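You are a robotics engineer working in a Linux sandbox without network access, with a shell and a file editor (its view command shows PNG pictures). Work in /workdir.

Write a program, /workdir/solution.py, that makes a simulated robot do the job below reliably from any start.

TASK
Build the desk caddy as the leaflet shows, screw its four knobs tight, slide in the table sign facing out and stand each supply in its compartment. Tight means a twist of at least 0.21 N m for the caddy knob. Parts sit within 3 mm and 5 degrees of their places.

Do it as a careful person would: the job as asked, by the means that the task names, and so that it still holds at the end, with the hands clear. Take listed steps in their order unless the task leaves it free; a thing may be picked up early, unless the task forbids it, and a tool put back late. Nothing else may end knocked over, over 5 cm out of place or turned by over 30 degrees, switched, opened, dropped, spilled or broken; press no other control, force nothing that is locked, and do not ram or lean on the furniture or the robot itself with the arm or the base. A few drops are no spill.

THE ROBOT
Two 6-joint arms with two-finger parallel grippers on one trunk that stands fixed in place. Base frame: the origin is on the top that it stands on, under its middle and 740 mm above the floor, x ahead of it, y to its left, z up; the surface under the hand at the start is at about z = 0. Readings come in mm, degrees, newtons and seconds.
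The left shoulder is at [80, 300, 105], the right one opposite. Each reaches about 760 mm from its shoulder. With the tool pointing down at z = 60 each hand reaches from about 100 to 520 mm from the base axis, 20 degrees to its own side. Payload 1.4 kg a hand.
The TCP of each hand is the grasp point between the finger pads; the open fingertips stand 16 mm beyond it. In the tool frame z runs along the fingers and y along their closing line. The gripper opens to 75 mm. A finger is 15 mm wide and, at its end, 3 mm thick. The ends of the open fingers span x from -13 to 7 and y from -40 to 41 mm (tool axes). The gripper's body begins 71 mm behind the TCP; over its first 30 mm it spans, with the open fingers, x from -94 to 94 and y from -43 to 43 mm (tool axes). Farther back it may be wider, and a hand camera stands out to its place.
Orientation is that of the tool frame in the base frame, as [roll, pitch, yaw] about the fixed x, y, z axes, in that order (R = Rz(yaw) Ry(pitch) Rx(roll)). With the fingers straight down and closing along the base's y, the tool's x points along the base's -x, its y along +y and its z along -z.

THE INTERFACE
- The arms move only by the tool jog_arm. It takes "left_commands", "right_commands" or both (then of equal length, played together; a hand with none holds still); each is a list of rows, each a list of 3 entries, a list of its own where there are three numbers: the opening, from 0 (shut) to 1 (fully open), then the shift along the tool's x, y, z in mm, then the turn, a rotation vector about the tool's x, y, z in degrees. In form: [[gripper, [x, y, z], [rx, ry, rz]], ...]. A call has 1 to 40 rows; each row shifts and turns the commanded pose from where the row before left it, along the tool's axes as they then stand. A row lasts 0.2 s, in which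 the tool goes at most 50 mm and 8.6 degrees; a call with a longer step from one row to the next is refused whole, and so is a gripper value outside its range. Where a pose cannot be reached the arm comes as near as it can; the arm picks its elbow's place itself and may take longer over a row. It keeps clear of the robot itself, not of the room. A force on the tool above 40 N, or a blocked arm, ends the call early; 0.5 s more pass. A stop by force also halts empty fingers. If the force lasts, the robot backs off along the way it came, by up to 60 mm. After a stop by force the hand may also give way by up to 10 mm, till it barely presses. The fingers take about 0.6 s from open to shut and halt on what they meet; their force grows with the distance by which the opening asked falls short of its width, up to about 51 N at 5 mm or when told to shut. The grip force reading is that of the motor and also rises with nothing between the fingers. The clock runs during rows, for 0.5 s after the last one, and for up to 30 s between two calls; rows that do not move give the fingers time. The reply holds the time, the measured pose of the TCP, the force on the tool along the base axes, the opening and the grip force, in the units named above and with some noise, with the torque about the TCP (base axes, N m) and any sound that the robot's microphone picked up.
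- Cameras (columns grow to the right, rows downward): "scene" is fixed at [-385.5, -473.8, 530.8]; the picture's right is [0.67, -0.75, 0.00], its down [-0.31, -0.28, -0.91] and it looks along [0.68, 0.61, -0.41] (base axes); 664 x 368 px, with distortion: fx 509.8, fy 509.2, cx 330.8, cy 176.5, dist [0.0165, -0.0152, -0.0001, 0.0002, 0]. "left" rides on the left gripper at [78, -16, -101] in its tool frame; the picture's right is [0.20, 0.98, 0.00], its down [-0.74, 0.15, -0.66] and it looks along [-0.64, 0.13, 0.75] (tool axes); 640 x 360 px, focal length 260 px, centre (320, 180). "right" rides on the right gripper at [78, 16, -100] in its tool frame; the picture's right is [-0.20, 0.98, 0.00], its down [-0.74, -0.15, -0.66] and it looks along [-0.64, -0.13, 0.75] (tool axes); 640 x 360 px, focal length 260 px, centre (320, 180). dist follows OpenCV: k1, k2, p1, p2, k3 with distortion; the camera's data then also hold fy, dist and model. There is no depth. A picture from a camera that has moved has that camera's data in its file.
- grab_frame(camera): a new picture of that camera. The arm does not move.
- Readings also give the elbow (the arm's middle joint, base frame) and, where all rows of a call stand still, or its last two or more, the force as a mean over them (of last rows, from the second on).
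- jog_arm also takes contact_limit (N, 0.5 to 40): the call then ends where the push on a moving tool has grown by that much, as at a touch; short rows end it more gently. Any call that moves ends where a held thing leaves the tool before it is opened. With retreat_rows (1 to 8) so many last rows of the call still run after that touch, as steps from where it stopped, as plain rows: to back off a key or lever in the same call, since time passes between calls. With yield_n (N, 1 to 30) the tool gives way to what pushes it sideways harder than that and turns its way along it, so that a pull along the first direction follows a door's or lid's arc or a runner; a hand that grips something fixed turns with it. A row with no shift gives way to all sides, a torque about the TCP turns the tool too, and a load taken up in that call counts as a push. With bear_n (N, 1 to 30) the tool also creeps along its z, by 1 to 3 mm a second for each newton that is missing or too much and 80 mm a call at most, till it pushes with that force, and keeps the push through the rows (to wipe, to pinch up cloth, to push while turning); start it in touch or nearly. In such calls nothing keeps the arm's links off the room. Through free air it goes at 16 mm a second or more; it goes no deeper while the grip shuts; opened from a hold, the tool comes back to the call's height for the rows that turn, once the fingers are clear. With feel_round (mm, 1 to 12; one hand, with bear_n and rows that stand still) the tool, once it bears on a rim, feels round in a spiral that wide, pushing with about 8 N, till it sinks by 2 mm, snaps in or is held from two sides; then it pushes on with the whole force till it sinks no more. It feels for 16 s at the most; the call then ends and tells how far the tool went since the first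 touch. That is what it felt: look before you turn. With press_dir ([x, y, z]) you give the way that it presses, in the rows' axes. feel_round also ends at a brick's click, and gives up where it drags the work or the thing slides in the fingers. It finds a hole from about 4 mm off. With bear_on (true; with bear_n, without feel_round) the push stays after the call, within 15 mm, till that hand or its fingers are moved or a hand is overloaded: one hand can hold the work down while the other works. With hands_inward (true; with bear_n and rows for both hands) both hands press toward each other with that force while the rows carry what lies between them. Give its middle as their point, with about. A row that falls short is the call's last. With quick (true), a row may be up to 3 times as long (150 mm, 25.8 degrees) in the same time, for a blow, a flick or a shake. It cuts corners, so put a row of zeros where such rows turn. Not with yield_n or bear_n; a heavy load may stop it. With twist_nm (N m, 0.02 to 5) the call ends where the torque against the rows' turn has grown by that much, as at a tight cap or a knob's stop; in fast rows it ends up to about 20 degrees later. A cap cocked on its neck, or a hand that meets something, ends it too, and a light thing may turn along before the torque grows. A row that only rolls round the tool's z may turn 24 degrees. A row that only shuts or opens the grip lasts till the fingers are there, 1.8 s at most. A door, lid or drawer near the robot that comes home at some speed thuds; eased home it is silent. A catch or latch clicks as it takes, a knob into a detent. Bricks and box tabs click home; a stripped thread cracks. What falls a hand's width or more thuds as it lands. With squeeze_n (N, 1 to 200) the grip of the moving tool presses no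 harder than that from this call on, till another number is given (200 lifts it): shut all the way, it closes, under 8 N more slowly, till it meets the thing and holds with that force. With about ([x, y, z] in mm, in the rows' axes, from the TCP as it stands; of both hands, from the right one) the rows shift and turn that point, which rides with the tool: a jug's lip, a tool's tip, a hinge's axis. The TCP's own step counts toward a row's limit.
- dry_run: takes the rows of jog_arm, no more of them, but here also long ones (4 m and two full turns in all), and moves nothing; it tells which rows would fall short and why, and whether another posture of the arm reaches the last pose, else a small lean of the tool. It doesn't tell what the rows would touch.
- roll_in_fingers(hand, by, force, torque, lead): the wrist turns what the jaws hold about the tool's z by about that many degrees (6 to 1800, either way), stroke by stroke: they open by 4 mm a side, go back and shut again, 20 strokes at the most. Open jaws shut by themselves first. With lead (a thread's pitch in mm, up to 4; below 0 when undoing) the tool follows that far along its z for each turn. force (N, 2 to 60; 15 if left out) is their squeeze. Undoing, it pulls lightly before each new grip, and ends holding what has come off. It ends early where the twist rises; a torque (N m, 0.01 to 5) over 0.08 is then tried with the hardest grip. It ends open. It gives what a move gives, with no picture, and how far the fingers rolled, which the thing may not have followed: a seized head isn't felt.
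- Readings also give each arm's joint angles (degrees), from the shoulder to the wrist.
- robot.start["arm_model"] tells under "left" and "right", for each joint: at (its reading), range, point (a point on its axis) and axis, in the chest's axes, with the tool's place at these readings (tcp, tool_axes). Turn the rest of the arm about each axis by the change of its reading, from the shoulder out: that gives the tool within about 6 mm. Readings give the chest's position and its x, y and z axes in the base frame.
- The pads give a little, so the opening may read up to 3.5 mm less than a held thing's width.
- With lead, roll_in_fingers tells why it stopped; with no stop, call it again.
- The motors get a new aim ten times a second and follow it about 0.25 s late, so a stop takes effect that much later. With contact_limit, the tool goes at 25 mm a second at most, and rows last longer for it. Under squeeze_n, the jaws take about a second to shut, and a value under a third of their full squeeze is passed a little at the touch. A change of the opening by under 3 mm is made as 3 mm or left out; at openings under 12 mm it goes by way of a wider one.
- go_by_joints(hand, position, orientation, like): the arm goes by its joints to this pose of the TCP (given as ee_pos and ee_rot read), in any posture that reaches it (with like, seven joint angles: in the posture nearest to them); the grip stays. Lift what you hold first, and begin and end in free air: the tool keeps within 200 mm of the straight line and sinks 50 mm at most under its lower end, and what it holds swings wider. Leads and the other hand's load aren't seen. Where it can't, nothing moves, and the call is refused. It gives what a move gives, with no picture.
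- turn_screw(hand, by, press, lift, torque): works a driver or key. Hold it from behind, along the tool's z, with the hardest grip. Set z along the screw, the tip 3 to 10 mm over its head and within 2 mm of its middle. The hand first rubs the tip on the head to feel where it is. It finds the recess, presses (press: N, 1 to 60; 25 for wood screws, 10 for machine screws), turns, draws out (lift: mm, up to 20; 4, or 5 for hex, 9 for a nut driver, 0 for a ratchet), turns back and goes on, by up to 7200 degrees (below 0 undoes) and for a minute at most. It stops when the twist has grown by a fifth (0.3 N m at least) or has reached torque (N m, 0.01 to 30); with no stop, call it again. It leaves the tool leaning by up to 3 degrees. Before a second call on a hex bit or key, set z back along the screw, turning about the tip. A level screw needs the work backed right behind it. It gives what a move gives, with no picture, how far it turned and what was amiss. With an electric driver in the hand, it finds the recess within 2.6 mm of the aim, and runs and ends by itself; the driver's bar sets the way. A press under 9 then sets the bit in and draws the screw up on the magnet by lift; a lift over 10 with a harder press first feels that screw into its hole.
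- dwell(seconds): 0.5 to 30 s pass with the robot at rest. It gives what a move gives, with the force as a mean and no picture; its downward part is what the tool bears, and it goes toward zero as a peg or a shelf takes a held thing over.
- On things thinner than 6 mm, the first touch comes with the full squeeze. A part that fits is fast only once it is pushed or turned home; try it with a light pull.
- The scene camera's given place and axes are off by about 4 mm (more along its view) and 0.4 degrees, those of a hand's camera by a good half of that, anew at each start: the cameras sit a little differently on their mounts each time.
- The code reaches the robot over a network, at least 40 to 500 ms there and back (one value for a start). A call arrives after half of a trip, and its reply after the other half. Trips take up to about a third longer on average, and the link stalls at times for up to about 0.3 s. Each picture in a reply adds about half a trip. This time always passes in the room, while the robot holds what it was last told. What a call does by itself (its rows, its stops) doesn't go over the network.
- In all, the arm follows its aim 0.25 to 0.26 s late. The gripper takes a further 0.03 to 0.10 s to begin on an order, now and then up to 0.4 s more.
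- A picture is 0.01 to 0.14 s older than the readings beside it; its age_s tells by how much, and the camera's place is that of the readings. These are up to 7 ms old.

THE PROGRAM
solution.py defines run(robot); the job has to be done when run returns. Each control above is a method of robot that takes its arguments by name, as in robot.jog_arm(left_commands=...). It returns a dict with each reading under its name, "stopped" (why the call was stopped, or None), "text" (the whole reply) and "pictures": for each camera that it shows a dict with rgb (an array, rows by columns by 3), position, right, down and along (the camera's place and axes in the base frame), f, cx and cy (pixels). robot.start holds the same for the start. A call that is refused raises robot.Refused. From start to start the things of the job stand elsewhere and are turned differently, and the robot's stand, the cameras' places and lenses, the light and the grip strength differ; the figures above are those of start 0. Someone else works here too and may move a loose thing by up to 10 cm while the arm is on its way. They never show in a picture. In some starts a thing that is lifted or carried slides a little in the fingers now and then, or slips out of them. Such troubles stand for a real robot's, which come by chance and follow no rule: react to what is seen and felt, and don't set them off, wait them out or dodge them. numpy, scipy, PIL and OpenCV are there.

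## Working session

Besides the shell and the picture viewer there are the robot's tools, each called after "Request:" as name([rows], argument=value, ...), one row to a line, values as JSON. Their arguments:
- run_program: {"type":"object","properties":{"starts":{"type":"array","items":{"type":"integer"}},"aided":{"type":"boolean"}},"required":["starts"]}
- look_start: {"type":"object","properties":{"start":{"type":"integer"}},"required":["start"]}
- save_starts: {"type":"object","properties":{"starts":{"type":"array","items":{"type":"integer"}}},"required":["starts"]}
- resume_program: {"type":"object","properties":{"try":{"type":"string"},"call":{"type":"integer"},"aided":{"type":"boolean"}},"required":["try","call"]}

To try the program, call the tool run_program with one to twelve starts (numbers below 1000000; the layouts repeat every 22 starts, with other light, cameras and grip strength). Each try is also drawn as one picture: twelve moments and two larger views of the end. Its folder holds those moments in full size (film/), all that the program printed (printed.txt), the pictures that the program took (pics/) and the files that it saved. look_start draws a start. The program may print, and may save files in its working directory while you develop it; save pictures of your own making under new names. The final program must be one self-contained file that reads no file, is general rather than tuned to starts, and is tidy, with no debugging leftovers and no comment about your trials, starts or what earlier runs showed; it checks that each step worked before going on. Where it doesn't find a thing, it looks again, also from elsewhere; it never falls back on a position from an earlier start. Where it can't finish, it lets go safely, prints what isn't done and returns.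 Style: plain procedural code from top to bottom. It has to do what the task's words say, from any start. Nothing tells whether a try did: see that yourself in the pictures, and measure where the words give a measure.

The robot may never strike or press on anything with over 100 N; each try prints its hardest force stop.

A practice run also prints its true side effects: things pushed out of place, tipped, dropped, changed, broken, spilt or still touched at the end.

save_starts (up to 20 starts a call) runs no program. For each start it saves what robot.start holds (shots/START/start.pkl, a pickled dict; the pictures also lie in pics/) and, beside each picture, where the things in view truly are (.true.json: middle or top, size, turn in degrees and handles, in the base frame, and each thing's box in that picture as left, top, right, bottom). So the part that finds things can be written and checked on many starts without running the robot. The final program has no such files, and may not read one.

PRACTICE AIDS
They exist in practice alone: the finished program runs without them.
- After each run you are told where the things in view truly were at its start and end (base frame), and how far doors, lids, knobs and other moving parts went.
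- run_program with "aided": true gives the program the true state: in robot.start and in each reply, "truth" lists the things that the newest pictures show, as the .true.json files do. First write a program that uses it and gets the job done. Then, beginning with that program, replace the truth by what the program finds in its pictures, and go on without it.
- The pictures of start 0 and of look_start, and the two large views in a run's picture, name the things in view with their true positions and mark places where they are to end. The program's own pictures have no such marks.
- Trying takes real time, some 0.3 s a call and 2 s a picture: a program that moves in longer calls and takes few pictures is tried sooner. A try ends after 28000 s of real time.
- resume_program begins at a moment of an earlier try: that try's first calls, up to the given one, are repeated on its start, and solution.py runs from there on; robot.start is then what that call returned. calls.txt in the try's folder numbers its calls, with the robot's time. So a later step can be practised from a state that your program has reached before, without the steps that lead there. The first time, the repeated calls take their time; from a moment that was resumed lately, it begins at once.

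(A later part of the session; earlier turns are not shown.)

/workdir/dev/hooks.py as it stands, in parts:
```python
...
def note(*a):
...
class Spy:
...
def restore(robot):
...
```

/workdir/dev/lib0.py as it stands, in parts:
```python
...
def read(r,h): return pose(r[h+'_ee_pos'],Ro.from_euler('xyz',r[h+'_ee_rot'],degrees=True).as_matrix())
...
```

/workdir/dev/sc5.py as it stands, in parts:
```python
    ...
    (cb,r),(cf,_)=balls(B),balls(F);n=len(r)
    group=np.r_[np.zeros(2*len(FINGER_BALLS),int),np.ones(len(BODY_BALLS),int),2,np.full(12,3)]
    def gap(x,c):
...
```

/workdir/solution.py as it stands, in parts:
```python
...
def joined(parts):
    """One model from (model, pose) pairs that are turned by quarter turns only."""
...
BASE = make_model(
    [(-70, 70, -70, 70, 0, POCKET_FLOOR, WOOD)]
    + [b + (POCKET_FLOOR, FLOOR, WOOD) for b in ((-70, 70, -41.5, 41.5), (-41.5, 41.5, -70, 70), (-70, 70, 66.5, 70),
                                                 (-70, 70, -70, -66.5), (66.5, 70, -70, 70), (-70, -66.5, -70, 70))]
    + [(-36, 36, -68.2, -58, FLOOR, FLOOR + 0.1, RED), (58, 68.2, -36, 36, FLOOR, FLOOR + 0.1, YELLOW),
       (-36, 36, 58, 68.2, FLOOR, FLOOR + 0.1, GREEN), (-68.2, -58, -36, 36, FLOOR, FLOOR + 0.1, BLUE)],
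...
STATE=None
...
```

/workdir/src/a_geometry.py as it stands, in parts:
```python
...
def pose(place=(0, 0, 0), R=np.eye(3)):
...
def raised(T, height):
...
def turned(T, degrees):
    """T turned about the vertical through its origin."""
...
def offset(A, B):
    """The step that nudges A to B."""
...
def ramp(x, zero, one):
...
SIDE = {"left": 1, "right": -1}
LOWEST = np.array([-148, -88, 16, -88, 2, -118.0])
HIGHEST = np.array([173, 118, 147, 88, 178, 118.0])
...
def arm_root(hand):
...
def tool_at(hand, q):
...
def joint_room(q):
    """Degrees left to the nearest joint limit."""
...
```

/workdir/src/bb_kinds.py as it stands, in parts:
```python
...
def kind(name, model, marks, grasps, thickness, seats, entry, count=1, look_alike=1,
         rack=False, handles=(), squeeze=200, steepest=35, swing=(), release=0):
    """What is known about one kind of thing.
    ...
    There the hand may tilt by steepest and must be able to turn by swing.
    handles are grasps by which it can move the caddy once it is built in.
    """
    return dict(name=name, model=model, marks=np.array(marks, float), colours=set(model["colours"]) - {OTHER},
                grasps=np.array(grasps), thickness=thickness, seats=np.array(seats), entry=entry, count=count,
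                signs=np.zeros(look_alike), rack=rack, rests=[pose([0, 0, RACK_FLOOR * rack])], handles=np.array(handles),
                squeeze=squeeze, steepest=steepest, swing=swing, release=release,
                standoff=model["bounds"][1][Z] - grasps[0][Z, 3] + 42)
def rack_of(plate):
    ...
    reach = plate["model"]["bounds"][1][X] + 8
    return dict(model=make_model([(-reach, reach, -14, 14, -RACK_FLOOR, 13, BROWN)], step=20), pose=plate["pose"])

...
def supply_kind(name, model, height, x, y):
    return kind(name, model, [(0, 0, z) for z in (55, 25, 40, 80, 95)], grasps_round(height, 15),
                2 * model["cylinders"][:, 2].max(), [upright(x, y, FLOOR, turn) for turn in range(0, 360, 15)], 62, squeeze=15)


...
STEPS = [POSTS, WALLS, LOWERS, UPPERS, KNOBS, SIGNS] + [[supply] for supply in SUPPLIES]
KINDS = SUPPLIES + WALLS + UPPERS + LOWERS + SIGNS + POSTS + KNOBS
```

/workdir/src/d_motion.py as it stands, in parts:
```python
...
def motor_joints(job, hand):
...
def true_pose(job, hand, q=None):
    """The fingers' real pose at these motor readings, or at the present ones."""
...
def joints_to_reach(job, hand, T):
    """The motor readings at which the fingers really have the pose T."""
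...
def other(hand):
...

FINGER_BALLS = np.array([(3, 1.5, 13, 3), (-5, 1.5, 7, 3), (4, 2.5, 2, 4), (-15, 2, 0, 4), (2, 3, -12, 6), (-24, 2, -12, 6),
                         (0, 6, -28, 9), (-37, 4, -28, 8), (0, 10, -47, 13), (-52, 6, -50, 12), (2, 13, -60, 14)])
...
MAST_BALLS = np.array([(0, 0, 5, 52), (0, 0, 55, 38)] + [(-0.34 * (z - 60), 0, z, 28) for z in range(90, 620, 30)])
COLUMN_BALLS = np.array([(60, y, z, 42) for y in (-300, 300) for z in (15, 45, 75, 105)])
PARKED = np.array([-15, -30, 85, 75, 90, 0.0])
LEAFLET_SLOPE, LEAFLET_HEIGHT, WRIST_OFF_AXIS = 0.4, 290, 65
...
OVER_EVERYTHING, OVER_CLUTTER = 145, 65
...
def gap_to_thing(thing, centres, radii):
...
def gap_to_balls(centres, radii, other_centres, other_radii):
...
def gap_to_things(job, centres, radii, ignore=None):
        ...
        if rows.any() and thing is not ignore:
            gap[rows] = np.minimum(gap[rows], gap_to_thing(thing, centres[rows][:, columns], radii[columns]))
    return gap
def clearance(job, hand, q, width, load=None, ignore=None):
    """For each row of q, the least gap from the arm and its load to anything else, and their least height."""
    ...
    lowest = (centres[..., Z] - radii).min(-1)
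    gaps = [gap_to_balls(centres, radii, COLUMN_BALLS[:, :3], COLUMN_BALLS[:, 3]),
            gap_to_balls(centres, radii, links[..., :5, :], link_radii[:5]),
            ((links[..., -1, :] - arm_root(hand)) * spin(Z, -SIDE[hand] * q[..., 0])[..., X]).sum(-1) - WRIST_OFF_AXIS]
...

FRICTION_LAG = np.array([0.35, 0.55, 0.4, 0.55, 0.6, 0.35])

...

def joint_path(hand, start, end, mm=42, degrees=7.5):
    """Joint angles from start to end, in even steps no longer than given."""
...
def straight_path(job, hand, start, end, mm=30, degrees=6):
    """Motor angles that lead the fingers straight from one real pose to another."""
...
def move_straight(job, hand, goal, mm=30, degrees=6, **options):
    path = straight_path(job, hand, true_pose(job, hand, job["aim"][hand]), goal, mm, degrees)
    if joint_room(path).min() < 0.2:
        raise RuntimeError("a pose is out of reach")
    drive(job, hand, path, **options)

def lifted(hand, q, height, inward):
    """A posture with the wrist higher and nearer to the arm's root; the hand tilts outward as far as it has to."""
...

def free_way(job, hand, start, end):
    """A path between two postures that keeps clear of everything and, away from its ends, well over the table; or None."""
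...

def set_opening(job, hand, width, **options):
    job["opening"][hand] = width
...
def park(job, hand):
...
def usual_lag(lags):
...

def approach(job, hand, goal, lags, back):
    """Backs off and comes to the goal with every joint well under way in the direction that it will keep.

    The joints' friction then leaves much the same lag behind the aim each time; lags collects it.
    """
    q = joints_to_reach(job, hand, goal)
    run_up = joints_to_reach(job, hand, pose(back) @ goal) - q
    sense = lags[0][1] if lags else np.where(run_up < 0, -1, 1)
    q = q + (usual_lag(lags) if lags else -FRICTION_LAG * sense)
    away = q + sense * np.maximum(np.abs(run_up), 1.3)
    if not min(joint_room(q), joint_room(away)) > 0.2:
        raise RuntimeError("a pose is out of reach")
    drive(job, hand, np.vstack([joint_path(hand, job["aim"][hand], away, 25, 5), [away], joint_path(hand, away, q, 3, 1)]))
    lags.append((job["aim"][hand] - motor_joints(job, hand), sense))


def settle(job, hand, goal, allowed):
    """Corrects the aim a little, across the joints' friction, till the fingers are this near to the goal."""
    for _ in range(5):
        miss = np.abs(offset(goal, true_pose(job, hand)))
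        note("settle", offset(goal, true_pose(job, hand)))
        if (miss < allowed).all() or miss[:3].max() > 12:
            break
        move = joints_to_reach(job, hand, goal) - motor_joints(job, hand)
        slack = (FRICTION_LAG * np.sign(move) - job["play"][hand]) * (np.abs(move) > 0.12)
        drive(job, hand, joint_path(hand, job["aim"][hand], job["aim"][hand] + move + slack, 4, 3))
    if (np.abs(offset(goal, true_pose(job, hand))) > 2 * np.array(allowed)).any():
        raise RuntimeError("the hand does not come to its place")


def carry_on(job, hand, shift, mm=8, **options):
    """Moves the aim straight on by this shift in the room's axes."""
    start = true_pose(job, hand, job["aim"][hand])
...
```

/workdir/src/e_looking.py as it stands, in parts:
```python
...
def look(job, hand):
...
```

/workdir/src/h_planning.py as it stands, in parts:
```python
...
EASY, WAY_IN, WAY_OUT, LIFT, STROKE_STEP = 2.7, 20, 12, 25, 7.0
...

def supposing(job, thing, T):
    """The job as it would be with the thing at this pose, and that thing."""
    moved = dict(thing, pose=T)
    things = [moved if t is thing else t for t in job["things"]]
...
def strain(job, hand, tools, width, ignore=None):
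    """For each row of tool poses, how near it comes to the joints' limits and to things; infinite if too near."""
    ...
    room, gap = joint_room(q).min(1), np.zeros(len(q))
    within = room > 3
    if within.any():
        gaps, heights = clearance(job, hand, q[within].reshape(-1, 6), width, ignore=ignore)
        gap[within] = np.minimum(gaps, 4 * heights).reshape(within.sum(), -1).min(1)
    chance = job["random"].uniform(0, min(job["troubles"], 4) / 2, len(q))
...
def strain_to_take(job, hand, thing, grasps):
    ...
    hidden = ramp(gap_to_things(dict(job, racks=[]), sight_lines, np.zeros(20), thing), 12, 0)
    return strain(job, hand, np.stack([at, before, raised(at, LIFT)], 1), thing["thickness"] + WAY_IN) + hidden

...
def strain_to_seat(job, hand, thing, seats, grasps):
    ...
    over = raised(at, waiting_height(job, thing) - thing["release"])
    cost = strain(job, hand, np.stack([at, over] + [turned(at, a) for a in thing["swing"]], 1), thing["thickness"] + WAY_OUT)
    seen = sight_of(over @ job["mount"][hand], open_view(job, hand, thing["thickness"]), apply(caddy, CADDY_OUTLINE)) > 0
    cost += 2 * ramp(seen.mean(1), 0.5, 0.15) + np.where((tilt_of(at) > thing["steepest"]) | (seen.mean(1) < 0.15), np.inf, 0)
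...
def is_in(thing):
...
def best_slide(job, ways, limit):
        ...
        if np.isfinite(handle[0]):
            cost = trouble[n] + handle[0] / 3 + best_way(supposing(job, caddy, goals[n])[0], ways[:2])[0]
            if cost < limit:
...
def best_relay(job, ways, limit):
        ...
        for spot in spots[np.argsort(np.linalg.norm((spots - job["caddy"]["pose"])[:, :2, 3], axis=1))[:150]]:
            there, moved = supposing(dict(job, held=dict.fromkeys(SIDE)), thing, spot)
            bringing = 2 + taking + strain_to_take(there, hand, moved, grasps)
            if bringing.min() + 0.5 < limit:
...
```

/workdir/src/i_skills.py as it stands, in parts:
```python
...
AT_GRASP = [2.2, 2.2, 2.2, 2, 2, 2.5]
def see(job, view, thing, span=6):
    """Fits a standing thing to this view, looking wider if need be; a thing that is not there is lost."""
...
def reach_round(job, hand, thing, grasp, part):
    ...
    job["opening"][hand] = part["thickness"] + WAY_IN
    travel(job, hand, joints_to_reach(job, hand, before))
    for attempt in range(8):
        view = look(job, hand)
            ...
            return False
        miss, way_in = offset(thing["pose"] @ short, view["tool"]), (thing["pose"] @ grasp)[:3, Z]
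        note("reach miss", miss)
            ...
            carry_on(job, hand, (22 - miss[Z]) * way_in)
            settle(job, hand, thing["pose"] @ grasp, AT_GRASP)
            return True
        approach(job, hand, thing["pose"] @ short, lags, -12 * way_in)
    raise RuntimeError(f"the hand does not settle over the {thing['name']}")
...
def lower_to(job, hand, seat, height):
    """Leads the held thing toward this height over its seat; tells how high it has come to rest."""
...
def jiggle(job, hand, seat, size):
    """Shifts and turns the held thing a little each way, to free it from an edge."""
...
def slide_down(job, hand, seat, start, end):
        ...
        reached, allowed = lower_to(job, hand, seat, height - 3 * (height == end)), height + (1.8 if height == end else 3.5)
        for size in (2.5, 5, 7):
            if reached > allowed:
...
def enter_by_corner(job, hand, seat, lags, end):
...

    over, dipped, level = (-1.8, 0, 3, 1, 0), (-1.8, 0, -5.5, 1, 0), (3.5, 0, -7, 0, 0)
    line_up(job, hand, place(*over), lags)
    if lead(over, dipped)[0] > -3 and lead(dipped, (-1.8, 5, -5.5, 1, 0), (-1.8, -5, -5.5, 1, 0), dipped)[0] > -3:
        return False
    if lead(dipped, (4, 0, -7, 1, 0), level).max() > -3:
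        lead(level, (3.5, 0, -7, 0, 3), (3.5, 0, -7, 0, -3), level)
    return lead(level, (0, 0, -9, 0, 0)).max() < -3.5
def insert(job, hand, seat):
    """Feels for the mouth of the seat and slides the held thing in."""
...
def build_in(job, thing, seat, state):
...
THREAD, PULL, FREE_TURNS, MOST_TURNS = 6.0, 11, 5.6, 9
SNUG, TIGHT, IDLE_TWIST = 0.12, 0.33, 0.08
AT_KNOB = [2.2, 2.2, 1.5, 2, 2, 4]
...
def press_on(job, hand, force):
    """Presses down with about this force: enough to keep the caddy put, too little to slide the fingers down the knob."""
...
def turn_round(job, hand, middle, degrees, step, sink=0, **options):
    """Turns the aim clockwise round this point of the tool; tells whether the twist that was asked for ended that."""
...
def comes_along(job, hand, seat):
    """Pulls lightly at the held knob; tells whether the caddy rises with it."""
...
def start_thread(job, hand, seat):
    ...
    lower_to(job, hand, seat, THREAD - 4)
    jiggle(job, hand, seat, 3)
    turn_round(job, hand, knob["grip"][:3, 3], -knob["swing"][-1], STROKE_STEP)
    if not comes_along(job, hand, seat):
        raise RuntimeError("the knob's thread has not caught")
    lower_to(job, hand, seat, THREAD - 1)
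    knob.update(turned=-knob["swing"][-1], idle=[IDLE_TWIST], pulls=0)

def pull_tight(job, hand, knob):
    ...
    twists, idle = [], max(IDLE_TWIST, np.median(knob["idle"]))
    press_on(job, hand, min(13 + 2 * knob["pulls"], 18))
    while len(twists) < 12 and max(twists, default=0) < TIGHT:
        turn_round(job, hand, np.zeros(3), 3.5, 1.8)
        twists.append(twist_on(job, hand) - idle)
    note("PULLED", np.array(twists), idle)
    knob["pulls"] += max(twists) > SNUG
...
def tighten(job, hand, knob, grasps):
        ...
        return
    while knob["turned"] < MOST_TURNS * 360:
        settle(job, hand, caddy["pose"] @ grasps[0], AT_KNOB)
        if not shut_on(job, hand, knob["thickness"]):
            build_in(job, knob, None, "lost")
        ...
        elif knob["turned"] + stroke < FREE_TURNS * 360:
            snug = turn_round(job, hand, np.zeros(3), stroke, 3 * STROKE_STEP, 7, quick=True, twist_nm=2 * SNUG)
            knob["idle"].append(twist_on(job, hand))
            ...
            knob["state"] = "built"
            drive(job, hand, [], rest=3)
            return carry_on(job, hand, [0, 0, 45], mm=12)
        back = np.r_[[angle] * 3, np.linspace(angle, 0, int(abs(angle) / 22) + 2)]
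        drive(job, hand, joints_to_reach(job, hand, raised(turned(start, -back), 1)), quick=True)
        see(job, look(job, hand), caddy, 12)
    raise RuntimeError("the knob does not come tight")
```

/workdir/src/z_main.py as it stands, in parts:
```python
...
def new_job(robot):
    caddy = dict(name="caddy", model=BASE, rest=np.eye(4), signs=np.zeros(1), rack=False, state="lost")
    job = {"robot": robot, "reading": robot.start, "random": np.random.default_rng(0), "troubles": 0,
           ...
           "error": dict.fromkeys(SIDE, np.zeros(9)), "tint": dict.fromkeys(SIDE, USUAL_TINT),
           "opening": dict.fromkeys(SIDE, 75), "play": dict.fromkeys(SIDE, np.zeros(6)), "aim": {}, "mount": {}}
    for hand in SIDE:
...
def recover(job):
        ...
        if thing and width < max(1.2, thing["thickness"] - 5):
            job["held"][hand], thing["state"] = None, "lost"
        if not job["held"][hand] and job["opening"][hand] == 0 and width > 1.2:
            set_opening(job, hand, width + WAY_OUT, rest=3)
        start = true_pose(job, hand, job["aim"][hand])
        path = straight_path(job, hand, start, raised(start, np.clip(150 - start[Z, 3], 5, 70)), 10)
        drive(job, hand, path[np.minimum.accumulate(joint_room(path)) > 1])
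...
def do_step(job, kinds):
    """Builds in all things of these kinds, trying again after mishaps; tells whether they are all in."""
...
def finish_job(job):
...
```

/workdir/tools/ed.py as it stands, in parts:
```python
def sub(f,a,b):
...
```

```bash
cd /workdir && cp -r src src_bak_032 && cat > /tmp/e1.py <<'E'
exec(open('/workdir/tools/ed.py').read())
cut(D,'FINGER_BALLS =','BODY_BALLS','''FINGER_BALLS = np.array([(3, 1.5, 13, 3), (-5, 1.5, 7, 3), (4, 2.5, 2, 4), (-15, 2, 0, 4), (2, 3, -12, 6), (-12, 3, -12, 6),
                         (-24, 2, -12, 6), (0, 6, -28, 9), (-18, 5, -28, 9), (-37, 4, -28, 8), (0, 10, -47, 13),
                         (-26, 8, -47, 12), (-52, 6, -50, 12), (2, 13, -60, 14), (-34, 11, -62, 14)])
''')
sub(D,'''COLUMN_BALLS = np.array([(60, y, z, 42) for y in (-300, 300) for z in (15, 45, 75, 105)])''',
'''COLUMN_BALLS = np.array([(60, y, z, 42) for y in (-300, 300) for z in (15, 45, 75, 105)])
FOOT_BALLS = np.array([(58, y, z, 46) for y in (-232, 232) for z in (5, 30)])''')
sub(D,'''            gap[rows] = np.minimum(gap[rows], gap_to_thing(thing, centres[rows][:, columns], radii[columns]))''',
'''            gap[rows] = np.minimum(gap[rows], gap_to_thing(thing, centres[rows][:, columns], radii[columns] + thing["margin"]))''')
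cut(D,'FRICTION_LAG =','def joint_path','''FRICTION = np.array([0.2, 0.42, 0.47, 0.38, 0.35, 0.3])


def friction_at(q):
    """By how many degrees each joint trails its motor; at the shoulder that grows with the reach."""
    return FRICTION + [0, max(0.55 * np.sin(np.radians(q[1])), -0.25), 0, 0, 0, 0]


def rows_through(job, hand, postures):
    poses, opening = tool_at(hand, postures), float(np.clip(job["opening"][hand] / 75, 0, 1))
    return [[opening, step[:3].tolist(), step[3:].tolist()] for step in map(offset, poses[:-1], poses[1:])]


def drive(job, hand, path, rest=1, **options):
    """Leads the arm through these joint angles, with each motor ahead by its friction, and lets it come to rest.

    Returns whether a twist that was asked for ended the move; any other stop is a mishap.
    """
    aim, lead, haste = job["aim"][hand], job["lead"][hand], 3 if "quick" in options else 1
    sent = [aim + lead]
    for q in path:
        aim, lead = q, np.clip(lead + 10 * (q - aim), -friction_at(q), friction_at(q))
        sent.extend(joint_path(hand, sent[-1], aim + lead, 49 * haste, 8.4 * haste))
    rows = rows_through(job, hand, sent + sent[-1:] * rest)
    for first in range(0, len(rows), 40):
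        job["reading"] = job["robot"].jog_arm(**{hand + "_commands": rows[first:first + 40]}, **options)
        stop = job["reading"]["stopped"] or "out of reach" in job["reading"]["text"] and "a pose is out of reach"
        if stop:
            job["aim"][hand], job["lead"][hand], job["aim known"][hand] = motor_joints(job, hand), np.zeros(6), False
            if "twist_nm" in options and ("twist" in stop or "torque" in stop):
                return True
            raise RuntimeError(stop.split(";")[0])
    job["aim"][hand], job["lead"][hand] = aim, lead
    return False


def renew_aim(job, hand):
    """Tells the motors outright where to be: at the start and after a stop their aim is known only roughly."""
    q = np.clip(job["aim"][hand], LOWEST, HIGHEST)
    T = tool_at(hand, q)
    job["reading"] = job["robot"].go_by_joints(hand=hand, position=T[:3, 3].tolist(), like=np.insert(q, 2, 0).tolist(),
                                               orientation=Rotation.from_matrix(T[:3, :3]).as_euler("xyz", degrees=True).tolist())
    job["aim"][hand], job["lead"][hand], job["aim known"][hand] = q, np.zeros(6), True


def would_follow(job, hand, path):
    """Asks the robot whether the arm would follow this path, without meeting the robot itself."""
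    postures = np.vstack([job["aim"][hand] + job["lead"][hand], path[::-1 - len(path) // 40][::-1]])
    return "fall short" not in job["robot"].dry_run(**{hand + "_commands": rows_through(job, hand, postures)})["text"]


''')
sub(D,"    if joint_room(path).min() < 0.2:\n        raise RuntimeError(\"a pose is out of reach\")\n    drive(job, hand, path, **options)","    if joint_room(path).min() < -1:\n        raise RuntimeError(\"a pose is out of reach\")\n    drive(job, hand, path, **options)")
cut(D,'def free_way(','def set_opening','''def free_ways(job, hand, start, end):
    """Paths between two postures that keep clear of everything and, away from their ends, well over the table."""
    width, load = max(job["opening"][hand], job["reading"][hand + "_gripper_width"]), job["held"][hand]
    end_gaps, end_heights = clearance(job, hand, np.array([start, end]), width, load)
    lower_ones = []
    for height, inward in ((0, 0), (40, 0), (80, 0), (130, 0), (80, 100), (180, 60), (130, 200), (40, -70), (130, -70), (220, 300)):
        stops = [start, lifted(hand, start, height, inward), lifted(hand, end, height, inward), end] if height else [start, end]
        fine = np.vstack([joint_path(hand, a, b, 15, 5) for a, b in zip(stops, stops[1:])])
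        from_ends = np.linalg.norm(tool_at(hand, fine)[:, None, :3, 3] - tool_at(hand, np.array([start, end]))[:, :3, 3], axis=2)
        gaps, heights = clearance(job, hand, fine, width, load)
        lowest = heights[heights < (end_heights - 4 + 0.4 * from_ends).min(1)].min(initial=999)
        if (gaps >= np.minimum(22, (end_gaps - 2 + 0.1 * from_ends).min(1))).all() and lowest >= job["floor"]:
            lower_ones.append(np.vstack([joint_path(hand, a, b) for a, b in zip(stops, stops[1:])]))
            if lowest >= OVER_EVERYTHING:
                yield lower_ones.pop()
    yield from lower_ones


def travel_if_free(job, hand, q):
    """Takes the arm through free air to this posture, with the other one parked; tells whether there was a way."""
    if not job["aim known"][hand]:
        renew_aim(job, hand)
    for path in free_ways(job, hand, job["aim"][hand], q):
        if job["at work"] == other(hand):
            park(job, other(hand))
        if would_follow(job, hand, path):
            job["at work"] = hand
            drive(job, hand, path)
            return True
    return False


def travel(job, hand, q):
    if not travel_if_free(job, hand, q):
        job["barred"][hand].append(q)
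        raise RuntimeError("there is no free way")


''')
cut(D,'def approach(','def carry_on','''def approach(job, hand, goal, lags, back):
    """Backs off and comes to the goal with every joint under way in the direction that it will keep.

    The joints then end with much the same lag behind the aim each time; lags collects it.
    """
    q = joints_to_reach(job, hand, goal)
    run_up = joints_to_reach(job, hand, pose(back) @ goal) - q
    sense = lags[0][1] if lags else np.where(run_up < 0, -1, 1)
    q = q + (usual_lag(lags) if lags else 0)
    away = q + sense * np.maximum(np.abs(run_up), 0.7)
    if not min(joint_room(q), joint_room(away)) > -1:
        raise RuntimeError("a pose is out of reach")
    drive(job, hand, np.vstack([joint_path(hand, job["aim"][hand], away, 25, 5), [away], joint_path(hand, away, q, 3, 0.8)]))
    lags.append((job["aim"][hand] - motor_joints(job, hand), sense))
    note("lag", lags[-1][0] * -sense, (true_pose(job, hand, q) - true_pose(job, hand))[:3, 3])
    if np.linalg.norm((true_pose(job, hand, q) - true_pose(job, hand))[:3, 3]) > 14:
        raise RuntimeError("something is in the hand's way")


def settle(job, hand, goal, allowed):
    """Corrects the aim a little till the fingers are this near to the goal; tells whether they came near."""
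    for _ in range(5):
        miss = np.abs(offset(goal, true_pose(job, hand)))
        note("settle", offset(goal, true_pose(job, hand)))
        if (miss < allowed).all() or np.abs(offset(goal, true_pose(job, hand, job["aim"][hand]))).max() > 14:
            break
        move = joints_to_reach(job, hand, goal) - motor_joints(job, hand)
        drive(job, hand, joint_path(hand, job["aim"][hand], job["aim"][hand] + move * (np.abs(move) > 0.08), 4, 3))
    return (np.abs(offset(goal, true_pose(job, hand))) < 2 * np.array(allowed)).all()


''')
sub(D,'''    gaps = [gap_to_balls(centres, radii, COLUMN_BALLS[:, :3], COLUMN_BALLS[:, 3]),''','''    gaps = [gap_to_balls(centres, radii, COLUMN_BALLS[:, :3], COLUMN_BALLS[:, 3]),
            gap_to_balls(centres, radii, FOOT_BALLS[:, :3], FOOT_BALLS[:, 3]),''')
# kinds
sub(K,'''rack=False, handles=(), squeeze=200, steepest=35, swing=(), release=0):''','''rack=False, handles=(), squeeze=200, steepest=35, swing=(), release=0, margin=0):''')
sub(K,'''    handles are grasps by which it can move the caddy once it is built in.
''','''    handles are grasps by which it can move the caddy once it is built in.
    A hand that passes it keeps off by margin more than usual.
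''')
sub(K,'''squeeze=squeeze, steepest=steepest, swing=swing, release=release,''','''squeeze=squeeze, steepest=steepest, swing=swing, release=release, margin=margin,''')
sub(K,'''step=20), pose=plate["pose"])''','''step=20), pose=plate["pose"], margin=0)''')
sub(K,''' for turn in range(0, 360, 15)], 62, squeeze=15)''',''' for turn in range(0, 360, 15)], 62,
                squeeze=15, margin=5)''')
# planning
sub(P,'''def supposing(job, thing, T):
    """The job as it would be with the thing at this pose, and that thing."""
    moved = dict(thing, pose=T)''','''def supposing(job, thing, **changes):
    """The job as it would be with the thing changed so, and that thing."""
    moved = dict(thing, **changes)''')
sub(P,'supposing(job, caddy, goals[n])','supposing(job, caddy, pose=goals[n])')
sub(P,'thing, spot)\n            bringing','thing, pose=spot)\n            bringing')
sub(P,'''    within = room > 3
''','''    within = room > 3
    for barred in job["barred"][hand]:
        within &= np.abs(q - barred).max(2).min(1) > 7
''')
sub(P,'''    return strain(job, hand, np.stack([at, before, raised(at, LIFT)], 1), thing["thickness"] + WAY_IN) + hidden''',
'''    tools = np.stack([at, before, raised(at, LIFT)], 1)
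    return strain(supposing(job, thing, margin=0)[0], hand, tools, thing["thickness"] + WAY_IN) + hidden''')
sub(P,'''    cost = strain(job, hand, np.stack([at, over] + [turned(at, a) for a in thing["swing"]], 1), thing["thickness"] + WAY_OUT)
''','''    swung = [turned(raised(at, height), angle) for angle in thing["swing"] for height in (0, 25)]
    cost = strain(job, hand, np.stack([at, over] + swung, 1), thing["thickness"] + WAY_OUT)
    cost += ramp(np.linalg.norm(at[:, :2, 3] - arm_root(hand)[:2], axis=1), 380, 560)
''')
# skills
sub(S,'''    travel(job, hand, joints_to_reach(job, hand, before))
    for attempt in range(8):''','''    travel(job, hand, joints_to_reach(job, hand, before))
    for attempt in range(8):''')
sub(S,'''        miss, way_in = offset(''','''        if not attempt and not would_follow(job, hand, straight_path(job, hand, before, thing["pose"] @ grasp, 10)):
            job["barred"][hand].append(joints_to_reach(job, hand, planned @ grasp))
            return False
        miss, way_in = offset(''')
sub(S,'''            settle(job, hand, thing["pose"] @ grasp, AT_GRASP)
            return True
''','''            if settle(job, hand, thing["pose"] @ grasp, AT_GRASP):
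                return True
            break
''')
sub(S,'for size in (2.5, 5, 7):','for size in (1.3, 2.5, 4):')
sub(S,'(-1.8, 5, -5.5, 1, 0), (-1.8, -5, -5.5, 1, 0)','(-1.8, 3, -5.5, 1, 0), (-1.8, -3, -5.5, 1, 0)')
sub(S,'(3.5, 0, -7, 0, 3), (3.5, 0, -7, 0, -3)','(2.5, 0, -6, 0, 2.2), (2.5, 0, -6, 0, -2.2)')
sub(S,'over, dipped, level = (-1.8, 0, 3, 1, 0), (-1.8, 0, -5.5, 1, 0), (3.5, 0, -7, 0, 0)','over, dipped, level = (-1.8, 0, 3, 1, 0), (-1.8, 0, -5.5, 1, 0), (2.5, 0, -6, 0, 0)')
sub(S,'lead(dipped, (4, 0, -7, 1, 0), level)','lead(dipped, (3, 0, -6, 1, 0), level)')
sub(S,'''    jiggle(job, hand, seat, 3)
    turn_round(job, hand, knob["grip"][:3, 3], -knob["swing"][-1], STROKE_STEP)
    if not comes_along(job, hand, seat):
        raise RuntimeError("the knob's thread has not caught")
    lower_to(job, hand, seat, THREAD - 1)
    knob.update(turned=-knob["swing"][-1], idle=[IDLE_TWIST], pulls=0)''','''    jiggle(job, hand, seat, 1.8)
    knob.update(state="threaded", seat=seat, turned=-knob["swing"][-1], idle=[IDLE_TWIST], pulls=0)
    turn_round(job, hand, knob["grip"][:3, 3], -knob["swing"][-1], STROKE_STEP)
    if not comes_along(job, hand, seat):
        knob["state"] = "held"
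        raise RuntimeError("the knob's thread has not caught")
    lower_to(job, hand, seat, THREAD - 1)''')
sub(S,'''    press_on(job, hand, min(13 + 2 * knob["pulls"], 18))
    while len(twists) < 12 and max(twists, default=0) < TIGHT:
''','''    while len(twists) < 12 and max(twists, default=0) < TIGHT:
        if len(twists) % 4 == 0:
            press_on(job, hand, min(15 + 2 * knob["pulls"], 19))
''')
sub(S,'''    while knob["turned"] < MOST_TURNS * 360:
        settle(job, hand, caddy["pose"] @ grasps[0], AT_KNOB)
''','''    while settle(job, hand, caddy["pose"] @ grasps[0], AT_KNOB):
        if knob["turned"] > MOST_TURNS * 360:
            raise RuntimeError("the knob does not come tight")
''')
sub(S,'''            drive(job, hand, [], rest=3)
            return carry_on(job, hand, [0, 0, 45], mm=12)
''','''            drive(job, hand, [], rest=3)
            break
''')
sub(S,'''        see(job, look(job, hand), caddy, 12)
    raise RuntimeError("the knob does not come tight")''','''        see(job, look(job, hand), caddy, 12)
    carry_on(job, hand, [0, 0, 45], mm=12)''')
sub(S,'stroke, 3 * STROKE_STEP, 7, quick=True','stroke, 3 * STROKE_STEP, 4, quick=True')
# main
sub(M,'rack=False, state="lost")','rack=False, margin=0, state="lost")')
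sub(M,'''"opening": dict.fromkeys(SIDE, 75), "play": dict.fromkeys(SIDE, np.zeros(6)), "aim": {}, "mount": {}}''',
'''"opening": dict.fromkeys(SIDE, 75), "lead": dict.fromkeys(SIDE, np.zeros(6)), "aim known": dict.fromkeys(SIDE, False),
           "barred": {hand: [] for hand in SIDE}, "aim": {}, "mount": {}}''')
sub(M,'''            job["held"][hand], thing["state"] = None, "lost"
''','''            job["held"][hand], thing["state"] = None, "lost"
        elif thing and thing["state"] == "threaded":
            job["held"][hand] = None
            build_in(job, thing, thing["seat"], "started")
''')
E
python3 /tmp/e1.py && cat > dev/m1.py <<'E'
def relink(job):
    job.setdefault('lead',dict.fromkeys(SIDE,np.zeros(6)));job.setdefault('aim known',dict.fromkeys(SIDE,False));job.setdefault('barred',{h:[] for h in SIDE})
    for t in job['things']+job['racks']: t.setdefault('margin',0);t.setdefault('missing',False)
    for t in job['things'][1:]:
        k=[k for k in KINDS if k['name']==t['name']][0]
        t.update({a:b for a,b in k.items() if a!='signs'})
    job['caddy']['model']=joined([(BASE,np.eye(4))]+[(t['model'],t['seat']) for t in job['things'] if is_in(t)]) if any(is_in(t) for t in job['things']) else BASE
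def main(robot):
    job=new_job(Spy(robot)) if STATE is None else restore(robot)
    if STATE is not None: relink(job)
    if STATE is not None or attempt(job,survey):
        for kinds in STEPS[:globals().get('LAST',99)]:
            if not do_step(job,kinds): break
    finish_job(job)
E
tools/ev.sh 032_start111 "Trouble|choice|CHECKPOINT before" | head -60; tools/ev.sh 032_start113 "Trouble|choice|CHECKPOINT before" | head -60
```

```text
[91 173s] CHECKPOINT before post
[91 173s] choice build right post 1.37 15.0 [54. 54.] 180.0
[122 251s] CHECKPOINT before post
[122 251s] choice build right post 1.61 0.0 [-54. -54.] 0.0
[153 297s] CHECKPOINT before post
[153 297s] choice build right post 2.01 15.0 [54. -54.] 90.0
[187 348s] CHECKPOINT before post
[187 348s] choice build right post 2.71 15.0 [-54. 54.] -90.0
[222 406s] CHECKPOINT before red wall
[222 406s] choice build right blue wall 0.91 10.0 [-54. 0.] -90.0
[257 463s] CHECKPOINT before red wall
[257 463s] choice build left red wall 1.24 30.0 [0. -54.] 0.0
[336 612s] Trouble: the red wall does not go in
[337 613s] CHECKPOINT before red wall
[337 613s] choice build left red wall 1.13 31.34 [0. -54.] 0.0
[361 646s] CHECKPOINT before yellow wall
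[361 646s] choice slide_caddy right post 3.75 15.0 [254.61 -156.06] -150.69
[375 679s] CHECKPOINT before yellow wall
[375 679s] choice build left yellow wall 1.79 30.0 [54. -0.] 90.0
[479 864s] Trouble: the yellow wall does not go in
[480 866s] CHECKPOINT before yellow wall
[480 866s] choice build left yellow wall 1.16 30.71 [54. -0.] 90.0
[584 1050s] Trouble: the yellow wall does not go in
[585 1052s] CHECKPOINT before yellow wall
[585 1052s] choice build left yellow wall 1.44 29.95 [54. -0.] 90.0
[643 1155s] CHECKPOINT before green wall
[643 1155s] choice slide_caddy right post 6.23 0.0 [273.61 -213.59] -93.99
[657 1188s] CHECKPOINT before green wall
[657 1188s] choice slide_caddy right post 3.81 15.0 [269.6 -211.07] -82.14
[670 1211s] CHECKPOINT before green wall
[670 1211s] choice build right green wall 3.93 10.0 [0. 54.] 180.0
[705 1273s] CHECKPOINT before lower divider
[705 1273s] choice build right lower divider 1.09 0.0 [0. 0.] 0.0
[708 1277s] CHECKPOINT before lower divider
[708 1277s] choice build right lower divider 1.13 0.0 [0. 0.] 0.0
[739 1323s] CHECKPOINT before upper divider
[739 1323s] choice build right upper divider 0.84 10.0 [0. 0.] 90.0
[770 1374s] CHECKPOINT before knob
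[770 1374s] choice build right knob 0.63 0.0 [-54. -54.] 15.0
[797 1418s] CHECKPOINT before knob
[871 1567s] CHECKPOINT before knob
[871 1567s] choice build right knob 0.77 0.0 [54. 54.] -165.0
[902 1618s] CHECKPOINT before knob
[987 1788s] CHECKPOINT before knob
[987 1788s] choice build right knob 2.04 0.0 [54. -54.] -60.0
[1017 1834s] CHECKPOINT before knob
[1112 2014s] CHECKPOINT before knob
[1112 2014s] choice relay left knob 3.6 20.0 [161.62 -144.85] 73.82
[1122 2054s] Trouble: a pose is out of reach
[1123 2057s] CHECKPOINT before knob
[1123 2057s] choice relay left knob 3.67 20.0 [133.71 -93.95] 79.23
[1124 2084s] Trouble: a pose is out of reach
[1125 2087s] CHECKPOINT before knob
[1125 2087s] choice relay left knob 4.04 20.0 [151.2 -133.81] -62.62
[1128 2119s] Trouble: a pose is out of reach
[1129 2121s] CHECKPOINT before knob
[1129 2121s] choice relay left knob 4.27 20.0 [132.65 -102.98] -149.31
[1130 2150s] Trouble: a pose is out of reach
[1131 2152s] CHECKPOINT before knob
[1131 2152s] choice relay left knob 4.05 20.0 [155.26 -112.99] -21.46
[129 311s] CHECKPOINT before post
[129 311s] choice build left post 1.1 0.0 [-54. -54.] 0.0
[165 375s] CHECKPOINT before post
[165 375s] choice build left post 1.16 0.0 [-54. 54.] -90.0
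[168 380s] CHECKPOINT before post
[168 380s] choice build left post 1.17 0.0 [-54. 54.] -90.0
[204 436s] CHECKPOINT before post
[204 436s] choice build left post 1.5 15.0 [54. -54.] 90.0
[209 446s] CHECKPOINT before post
[209 446s] choice build left post 1.51 15.0 [54. -54.] 90.0
[241 493s] CHECKPOINT before post
[241 493s] choice slide_caddy left post 2.76 0.0 [226.65 222.43] 173.1
[252 516s] CHECKPOINT before post
[252 516s] choice build left post 2.23 15.0 [54. 54.] 180.0
[255 524s] CHECKPOINT before post
[255 524s] choice build left post 2.15 15.0 [54. 54.] 180.0
[284 569s] CHECKPOINT before red wall
[284 569s] choice build left blue wall 1.16 0.0 [-54. 0.] -90.0
[314 623s] CHECKPOINT before red wall
[314 623s] choice build left green wall 1.24 0.0 [0. 54.] 180.0
[345 674s] CHECKPOINT before red wall
[345 674s] choice build left yellow wall 1.87 0.0 [54. -0.] 90.0
[348 681s] CHECKPOINT before red wall
[348 681s] choice build left yellow wall 2.04 0.0 [54. -0.] 90.0
[385 740s] CHECKPOINT before red wall
[385 740s] choice slide_caddy left post 2.69 0.0 [225.05 222.45] 154.78
[398 767s] CHECKPOINT before red wall
[398 767s] choice slide_caddy left post 2.33 0.0 [224.95 219.49] 144.03
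[411 787s] CHECKPOINT before red wall
[411 787s] choice build left red wall 1.46 10.0 [0. -54.] 0.0
[444 839s] CHECKPOINT before lower divider
[444 839s] choice build left lower divider 0.99 0.0 [0. 0.] 0.0
[477 889s] CHECKPOINT before upper divider
[477 889s] choice build right upper divider 1.31 30.0 [0. 0.] 90.0
[501 933s] Trouble: a pose is out of reach
[502 934s] CHECKPOINT before upper divider
[502 934s] choice build right upper divider 0.83 29.95 [0. 0.] 90.0
[531 993s] Trouble: a pose is out of reach
[532 994s] CHECKPOINT before upper divider
[532 994s] choice build right upper divider 0.98 29.86 [0. 0.] 90.0
[548 1021s] Trouble: a pose is out of reach
[549 1023s] CHECKPOINT before upper divider
[549 1023s] choice build right upper divider 2.17 29.72 [0. 0.] 90.0
[561 1043s] Trouble: a pose is out of reach
[562 1045s] CHECKPOINT before upper divider
[562 1045s] choice build right upper divider 1.16 29.96 [0. 0.] 90.0
[648 1216s] Trouble: the upper divider does not go in
[649 1217s] CHECKPOINT before upper divider
[649 1217s] choice build right upper divider 1.91 29.53 [0. 0.] 90.0
[717 1344s] Trouble: a pose is out of reach
[718 1345s] CHECKPOINT before upper divider
[718 1345s] choice build right upper divider 2.22 28.34 [0. 0.] 90.0
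[732 1369s] Trouble: a pose is out of reach
[733 1370s] CHECKPOINT before upper divider
[733 1370s] choice build right upper divider 0.97 28.34 [0. 0.] 90.0
[745 1390s] Trouble: a pose is out of reach
[746 1392s] CHECKPOINT before upper divider
[746 1392s] choice build right upper divider 1.66 28.35 [0. 0.] 90.0
[758 1413s] Trouble: a pose is out of reach
```

```bash
cd /workdir && grep -c "friction_at" src/d_motion.py && grep -n "threaded\"" src/*.py | head -3 && (echo "LAST=4"; cat dev/m1.py) > dev/m2.py && python3 tools/build.py dev/m2.py 032_start111 257 && python3 -m pyflakes solution.py 2>/dev/null | head
```

```text
2
src/i_skills.py:315:    knob.update(state="threaded", seat=seat, turned=-knob["swing"][-1], idle=[IDLE_TWIST], pulls=0)
src/z_main.py:37:        elif thing and thing["state"] == "threaded":
2120 lines
```

Request:
resume_program(try="032_start111", call=257)

```text
start 111: the program ran to its end; ended at 755 s after 200 calls; force stops 0; side effects: none; picture: runs/034_start111/film.png
truly, at the start (base frame, mm): caddy base middle [253.0, -191.0, 40.0], turned -105.0 degrees; corner post middle [91.0, -115.0, 33.0], turned 30.0 degrees; corner post middle [141.0, 173.0, 33.0], turned 91.0 degrees; corner post middle [245.0, 131.0, 33.0], turned 111.0 degrees; corner post middle [347.0, -75.0, 33.0], turned 108.0 degrees; red caddy wall middle [203.0, 5.0, 36.0], turned -90.0 degrees; yellow caddy wall middle [294.0, 5.0, 36.0], turned -90.0 degrees; green caddy wall middle [338.0, 5.0, 36.0], turned -90.0 degrees; blue caddy wall middle [250.0, 5.0, 36.0], turned -90.0 degrees; lower divider middle [255.0, -355.0, 35.0], turned -90.0 degrees; upper divider middle [295.0, -355.0, 35.0], turned -90.0 degrees; crayon tube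 middle [168.0, -454.0, 51.0], turned 129.0 degrees; glue stick middle [374.0, -379.0, 55.0], turned -103.0 degrees; glue bottle middle [100.0, -418.0, 65.0], turned -37.0 degrees; pencil tube middle [456.0, -368.0, 56.0], turned 81.0 degrees; caddy knob middle [320.0, 104.0, 7.0], turned 9.0 degrees
truly, at the end (base frame, mm): caddy base middle [251.0, -161.0, 40.0], turned 79.0 degrees; corner post middle [294.0, -225.0, 40.0], turned 79.0 degrees; corner post middle [315.0, -119.0, 40.0], turned 169.0 degrees; corner post middle [188.0, -204.0, 40.0], turned -11.0 degrees; corner post middle [209.0, -98.0, 40.0], turned -100.0 degrees; red caddy wall middle [305.0, -172.0, 41.0], turned 79.0 degrees; yellow caddy wall middle [261.0, -110.0, 41.0], turned 169.0 degrees; green caddy wall middle [200.0, -152.0, 41.0], turned -101.0 degrees; blue caddy wall middle [241.0, -213.0, 41.0], turned -11.0 degrees; lower divider middle [251.0, -162.0, 40.0], turned 79.0 degrees; upper divider middle [251.0, -162.0, 40.0], turned -11.0 degrees; table sign middle [190.0, -355.0, 30.0], turned -90.0 degrees; crayon tube middle [168.0, -454.0, 51.0], turned 129.0 degrees; glue stick middle [374.0, -379.0, 55.0], turned -103.0 degrees; glue bottle middle [100.0, -418.0, 65.0], turned -37.0 degrees; pencil tube middle [456.0, -368.0, 56.0], turned 81.0 degrees
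[457] Not done: glue bottle, crayon tube, glue stick, pencil tube, table sign, knob, knob, knob, knob
```

```bash
cd /workdir && tools/ev.sh 034_start111 "Trouble|choice|STOPPED|seated|corners|jiggle|line up|Traceback" 150 | head -90; grep " lag " runs/034_start111/notes.txt | cut -c1-120 | sed -E 's/  +/ /g' | head -40
```

```text
[257 0s] choice build right red wall 1.32 10.0 [0. -54.] 0.0
[275 485s] line up miss [1.58 -0.21 -1.34 -0.14 -0.08 -0.19]
[277 488s] line up miss [-0.68 -0.22 0.89 0.25 -0.26 0.05]
[278 491s] corners -2.05 [0.69 0.89] [-5.29 3.11] [1.6, 1.7, 2.1]
[279 493s] corners 0.62 [0.11 -0.4] [-6.67 -5.72] [-1.0, -2.7, -2.9]
[280 495s] corners -1.39 [0.2 -0.28] [-9.12 -8.] [1.1, -1.2, 2.4]
[290 508s] seated red wall 0.93 0.98 [0.37 -0.5 -0.44 -0.13 0.03 -0.03]
[290 508s] choice slide_caddy right post 3.21 0.0 [255.05 -157.23] -179.74
[305 536s] choice build right yellow wall 1.01 10.0 [54. -0.] 90.0
[322 559s] line up miss [-0.15 0.54 -0.4 0.04 -0.17 -0.04]
[323 562s] corners -2.41 [-0.11 -0.07] [-5.54 2.67] [1.6, 2.2, 0.7]
[324 564s] corners -0.09 [-0.82 -0.89] [-6.98 -5.67] [-0.9, -2.8, -3.4]
[325 566s] corners -0.97 [-0.56 -0.57] [-9.32 -8.35] [1.0, -2.1, 1.5]
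[335 579s] seated yellow wall 0.99 1.0 [-0.27 -0.19 -0.69 -0.05 0.33 -0.16]
[335 579s] choice slide_caddy right yellow wall 2.84 10.0 [253.07 -159.63] 77.61
[348 605s] choice build right green wall 1.1 10.0 [0. 54.] 180.0
[365 626s] line up miss [-2.38 0.07 0.55 0.08 -0.48 0.17]
[367 628s] line up miss [-0.23 0.21 -0.35 0.02 0.23 -0.01]
[368 631s] corners -1.53 [0.61 0.54] [-5.19 2.67] [1.1, 1.8, 1.7]
[369 633s] corners -0.52 [0.22 0.04] [-6.88 -5.3] [-2.0, -2.3, -1.8]
[370 635s] corners -0.55 [0.39 0.23] [-8.67 -7.58] [1.1, 0.0, 1.7]
[380 648s] seated green wall 1.0 0.92 [0.26 0.24 -0.51 0.39 0.12 -0.4]
[380 648s] choice build right lower divider 0.75 10.0 [0. 0.] 180.0
[384 656s] choice build right lower divider 0.86 10.0 [0. 0.] 180.0
[403 679s] line up miss [-1.69 -1.37 -0.06 -0.12 -0.21 0.01]
[405 682s] line up miss [0.04 0.09 0.11 0.23 0.12 0.12]
[406 684s] corners -2.79 [0.94 0.32] [-3.11 5.63] [0.1, 1.8, 2.2]
[407 687s] corners 0.18 [0.13 -0.76] [-6.47 -4.82] [-2.1, -1.0, -1.6]
[408 688s] corners -0.61 [0.44 -0.05] [-8.13 -7.01] [1.2, -1.7, 1.7]
[418 701s] seated lower divider 0.98 0.66 [-0.03 0.11 -0.36 0.06 0.21 -0.08]
[418 701s] choice build right upper divider 0.98 20.0 [0. 0.] -90.0
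[435 724s] line up miss [-2.14 2.2 -0.82 0.14 0.15 0.16]
[437 727s] line up miss [0.07 1.14 0.8 0.2 0.03 -0.04]
[439 729s] line up miss [0.53 -0.24 -0.23 -0.3 0.03 -0.29]
[440 732s] corners -2.18 [0.19 -0.2] [-5.05 3.5] [2.4, 3.1, 2.4]
[441 734s] corners 1.12 [0.67 -0.01] [-6.35 -5.26] [4.7, 1.0, 2.2]
[442 736s] corners 0.08 [0.76 0.21] [-9.59 -9.] [4.1, 0.2, 0.7]
[452 749s] seated upper divider 0.99 0.54 [0.5 -0.65 -0.58 0.02 -0.25 0.07]
[263 472s] lag [ 0.04 -0.19 0.16 0.1 -0.03 0.05] [-0.42 -0.1 0.34]
[274 485s] lag [-0.1 0.1 -0.35 -0.08 0.02 0.04] [0.53 0.81 1.87]
[276 488s] lag [0.39 0.3 0.06 0.1 0.4 0.45] [ 0.4 -0.12 0.6 ]
[295 520s] lag [ 0.05 0.1 -0.24 -0.25 0.14 0.19] [-0.19 0.76 0.65]
[297 523s] lag [-0.13 -0.07 0.4 0.17 0.28 0.12] [-1.03 -0.23 -1.13]
[310 546s] lag [ 0.09 -0.04 0.28 0.11 0.12 0.39] [-0.99 -0.5 -0.97]
[321 559s] lag [0.08 0.33 0.15 0.01 0.15 0. ] [-0.58 -0.33 0.35]
[340 590s] lag [-0.25 -0.16 0.28 -0.01 -0.17 -0.22] [-0.41 -1.29 -0.7 ]
[353 613s] lag [-0. -0.07 0.22 -0.16 0.01 -0.12] [-0.96 -1.26 -0.51]
[364 626s] lag [ 0.29 0.61 0.36 -0. 0.1 0.26] [-0.43 -1.74 0.31]
[366 628s] lag [ 0.15 0.45 0.13 -0.26 -0.02 0.15] [-0.74 -1.73 0.75]
[389 660s] lag [ 0.58 0.15 -0.03 -0.07 -0.02 0.54] [-1.11 -2.03 -0.35]
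[391 663s] lag [ 0.57 0.29 -0.06 0.06 0.09 0.66] [-0.56 -1.85 -0.66]
[402 679s] lag [0.32 0.49 0.39 0.09 0.25 0.66] [-0.33 -1.39 0.09]
[404 682s] lag [ 0.3 0.3 0.22 -0.07 0.17 0.48] [-0.28 -1.4 0.13]
[423 711s] lag [ 0.27 0.15 -0.21 -0.06 -0.14 0.19] [ 0.16 -1.7 0.37]
[434 724s] lag [ 0.25 -0.05 -0.2 -0.15 -0.08 0.32] [ 0.88 -1.25 0.69]
[436 727s] lag [ 0.22 0.18 0.12 -0.03 -0.27 0.47] [ 0.3 -2.21 0.19]
[438 729s] lag [ 0.31 0.16 -0.01 -0.09 0.12 0.59] [ 0.13 -1.56 0.65]
```

```bash
cd /workdir && (timeout 550 python3 dev/t11.py 1,5,7,17,2,6,8,10,14,21,3 > /tmp/p1.txt 2>&1 & timeout 550 python3 dev/t11.py 9,18,19,20,4,11,12,13,15,16,0 > /tmp/p2.txt 2>&1; wait); cat /tmp/p1.txt /tmp/p2.txt | cut -c1-520
```

```text
1 77s Rpos0:1.3 Rpos15:1.3 Rpos15:1.8 Rpos15:2.3 Rblu10:0.7 Rred10:1.2 SLIDE(r [-34.  -9. -60.]) Ryel10:1.2 SLIDE(r [   9.   34. -105.]) Rgre10:1.3 Rlow0:0.9 Rupp10:0.8 Rkno0:0.5 Rkno0:0.5 Rkno0:1.6 RELAY(l knob [392. 135.] t0 to [111. -86.]) Rkno0:0.9 Rtab0:2.1 FAIL(no hand can take the glue bottle [ 100. -418.]) Rcra15:1.8 Rglu15:3.3 Rpen30:3.0
5 177s Lpos15:1.1 Lpos0:1.4 Lpos15:2.6 FAIL(no hand can take the post [145. 286.]) Lblu0:1.2 Rred30:1.2 Lgre10:1.8 Lyel30:1.9 Llow20:0.9 Rupp10:1.1 Rkno0:0.6 Lkno0:0.6 Lkno0:1.0 SLIDE(l [-34.   7.  75.]) Lkno0:1.0 Ltab15:1.5 Lglu30:2.1 Rcra30:3.0 SLIDE(r [  0.   0. -30.]) Rglu30:3.5 Lpen30:4.1
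7 107s Rpos15:1.0 Lpos30:1.8 Rpos30:2.3 Rpos15:2.3 Rblu10:0.7 Rred10:1.0 SLIDE(r [  0.   0. -30.]) Lyel30:1.9 SLIDE(r [-0.  0. 90.]) Rgre20:1.3 Rlow0:1.2 Rupp10:0.8 Rkno0:0.5 Rkno0:0.5 Rkno0:0.8 FAIL(no hand can take the knob [ 126. -249.]) Rtab0:2.6 Rglu15:3.2 Rcra30:2.8 Rglu30:4.6 SLIDE(r [  0.   0. 120.]) Rpen30:3.9
17 123s Lpos15:0.9 Rpos30:1.2 SLIDE(l [  5. -35.  45.]) Lpos15:2.3 RELAY(r post [143. 250.] t45 to [152.  -7.]) SLIDE(l [  0.   0. -60.]) Rpos15:1.0 Lyel20:1.0 Rred30:1.5 SLIDE(l [ 0.  0. 45.]) Lblu0:1.5 Lgre10:2.0 Llow20:0.9 Rupp20:1.1 Lkno0:0.6 Lkno0:1.2 Rkno0:1.3 SLIDE(l [-13. -33. -45.]) Rkno0:1.5 Ltab15:1.2 Rglu30:2.1 Lcra30:2.4 Rglu30:4.1 SLIDE(l [ 32.  14. 105.]) Lpen30:3.1
9 188s Lpos15:1.2 Lpos0:1.4 SLIDE(l [ 0.  0. 30.]) Lpos15:1.5 FAIL(no hand can take the post [461. 867.]) Lred20:1.0 Lyel20:1.6 SLIDE(l [ 0.  0. 45.]) Lblu20:2.0 SLIDE(l [ -28.  -21. -105.]) Lgre20:1.1 Llow0:0.9 Lupp10:0.7 Lkno0:0.4 Lkno0:0.5 Lkno0:0.8 Lkno0:2.3 Ltab15:2.0 Lglu15:1.6 SLIDE(l [  0.   0. -30.]) Lcra30:3.4 SLIDE(l [  0.   0. 135.]) Lglu30:3.4 SLIDE(l [  0.  -0. -45.]) Lpen30:4.3
18 108s Lpos15:1.2 Lpos15:1.6 SLIDE(l [  0.   0. -60.]) Lpos30:1.7 RELAY(l post [225. 902.] t45 to [273. -19.]) SLIDE(l [ 0. -0. 45.]) Lpos15:1.5 Lgre10:0.7 Lyel10:1.4 SLIDE(l [  0.   0. -15.]) Lblu10:1.7 FAIL(no hand can bring the red wall to its seat [156. 655.]) Llow10:1.8 Lupp10:1.9 Lkno0:0.5 Lkno0:0.6 Lkno0:0.7 RELAY(l knob [354. 739.] t20 to [ 84. 573.]) Lkno0:1.0 FAIL(no hand can take the table sign [140. 295.]) Lglu15:1.9 Lcra30:5.1 FAIL(no hand can bring the glue stick to its seat [-47. 228.]) SLIDE(l [ 24
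19 101s Lpos0:1.2 Lpos0:1.3 SLIDE(l [ 0.  0. 15.]) Lpos0:1.8 FAIL(no hand can take the post [133. 357.]) Lgre10:0.8 Lblu10:0.9 Lyel0:1.5 SLIDE(l [ -0.   0. -45.]) Lred10:2.6 Llow0:1.2 Lupp10:0.8 Lkno0:0.5 Lkno0:0.6 Lkno0:0.9 Lkno0:1.4 SLIDE(l [ 0.  0. 60.]) Ltab15:1.0 Lglu30:3.0 Lcra30:4.7 SLIDE(l [  0.   0. -30.]) Lglu30:4.7 FAIL(no hand can bring the pencil tube to its seat [ 479. -106.])
20 61s Lpos15:1.0 Rpos15:1.4 Rpos15:1.9 Rpos15:2.0 Rgre10:0.8 Rblu10:1.0 SLIDE(r [ 0.  0. 15.]) Ryel10:1.8 SLIDE(r [ 14.  32. -90.]) Lred20:1.3 Rlow10:2.0 Rupp10:1.2 Rkno0:0.5 Rkno0:0.6 Rkno0:0.7 Lkno0:1.7 FAIL(no hand can take the table sign [ 140. -305.]) Rglu15:1.9 Lcra30:2.6 Rglu30:4.6 FAIL(no hand can bring the pencil tube to its seat [ 137. -394.])
```

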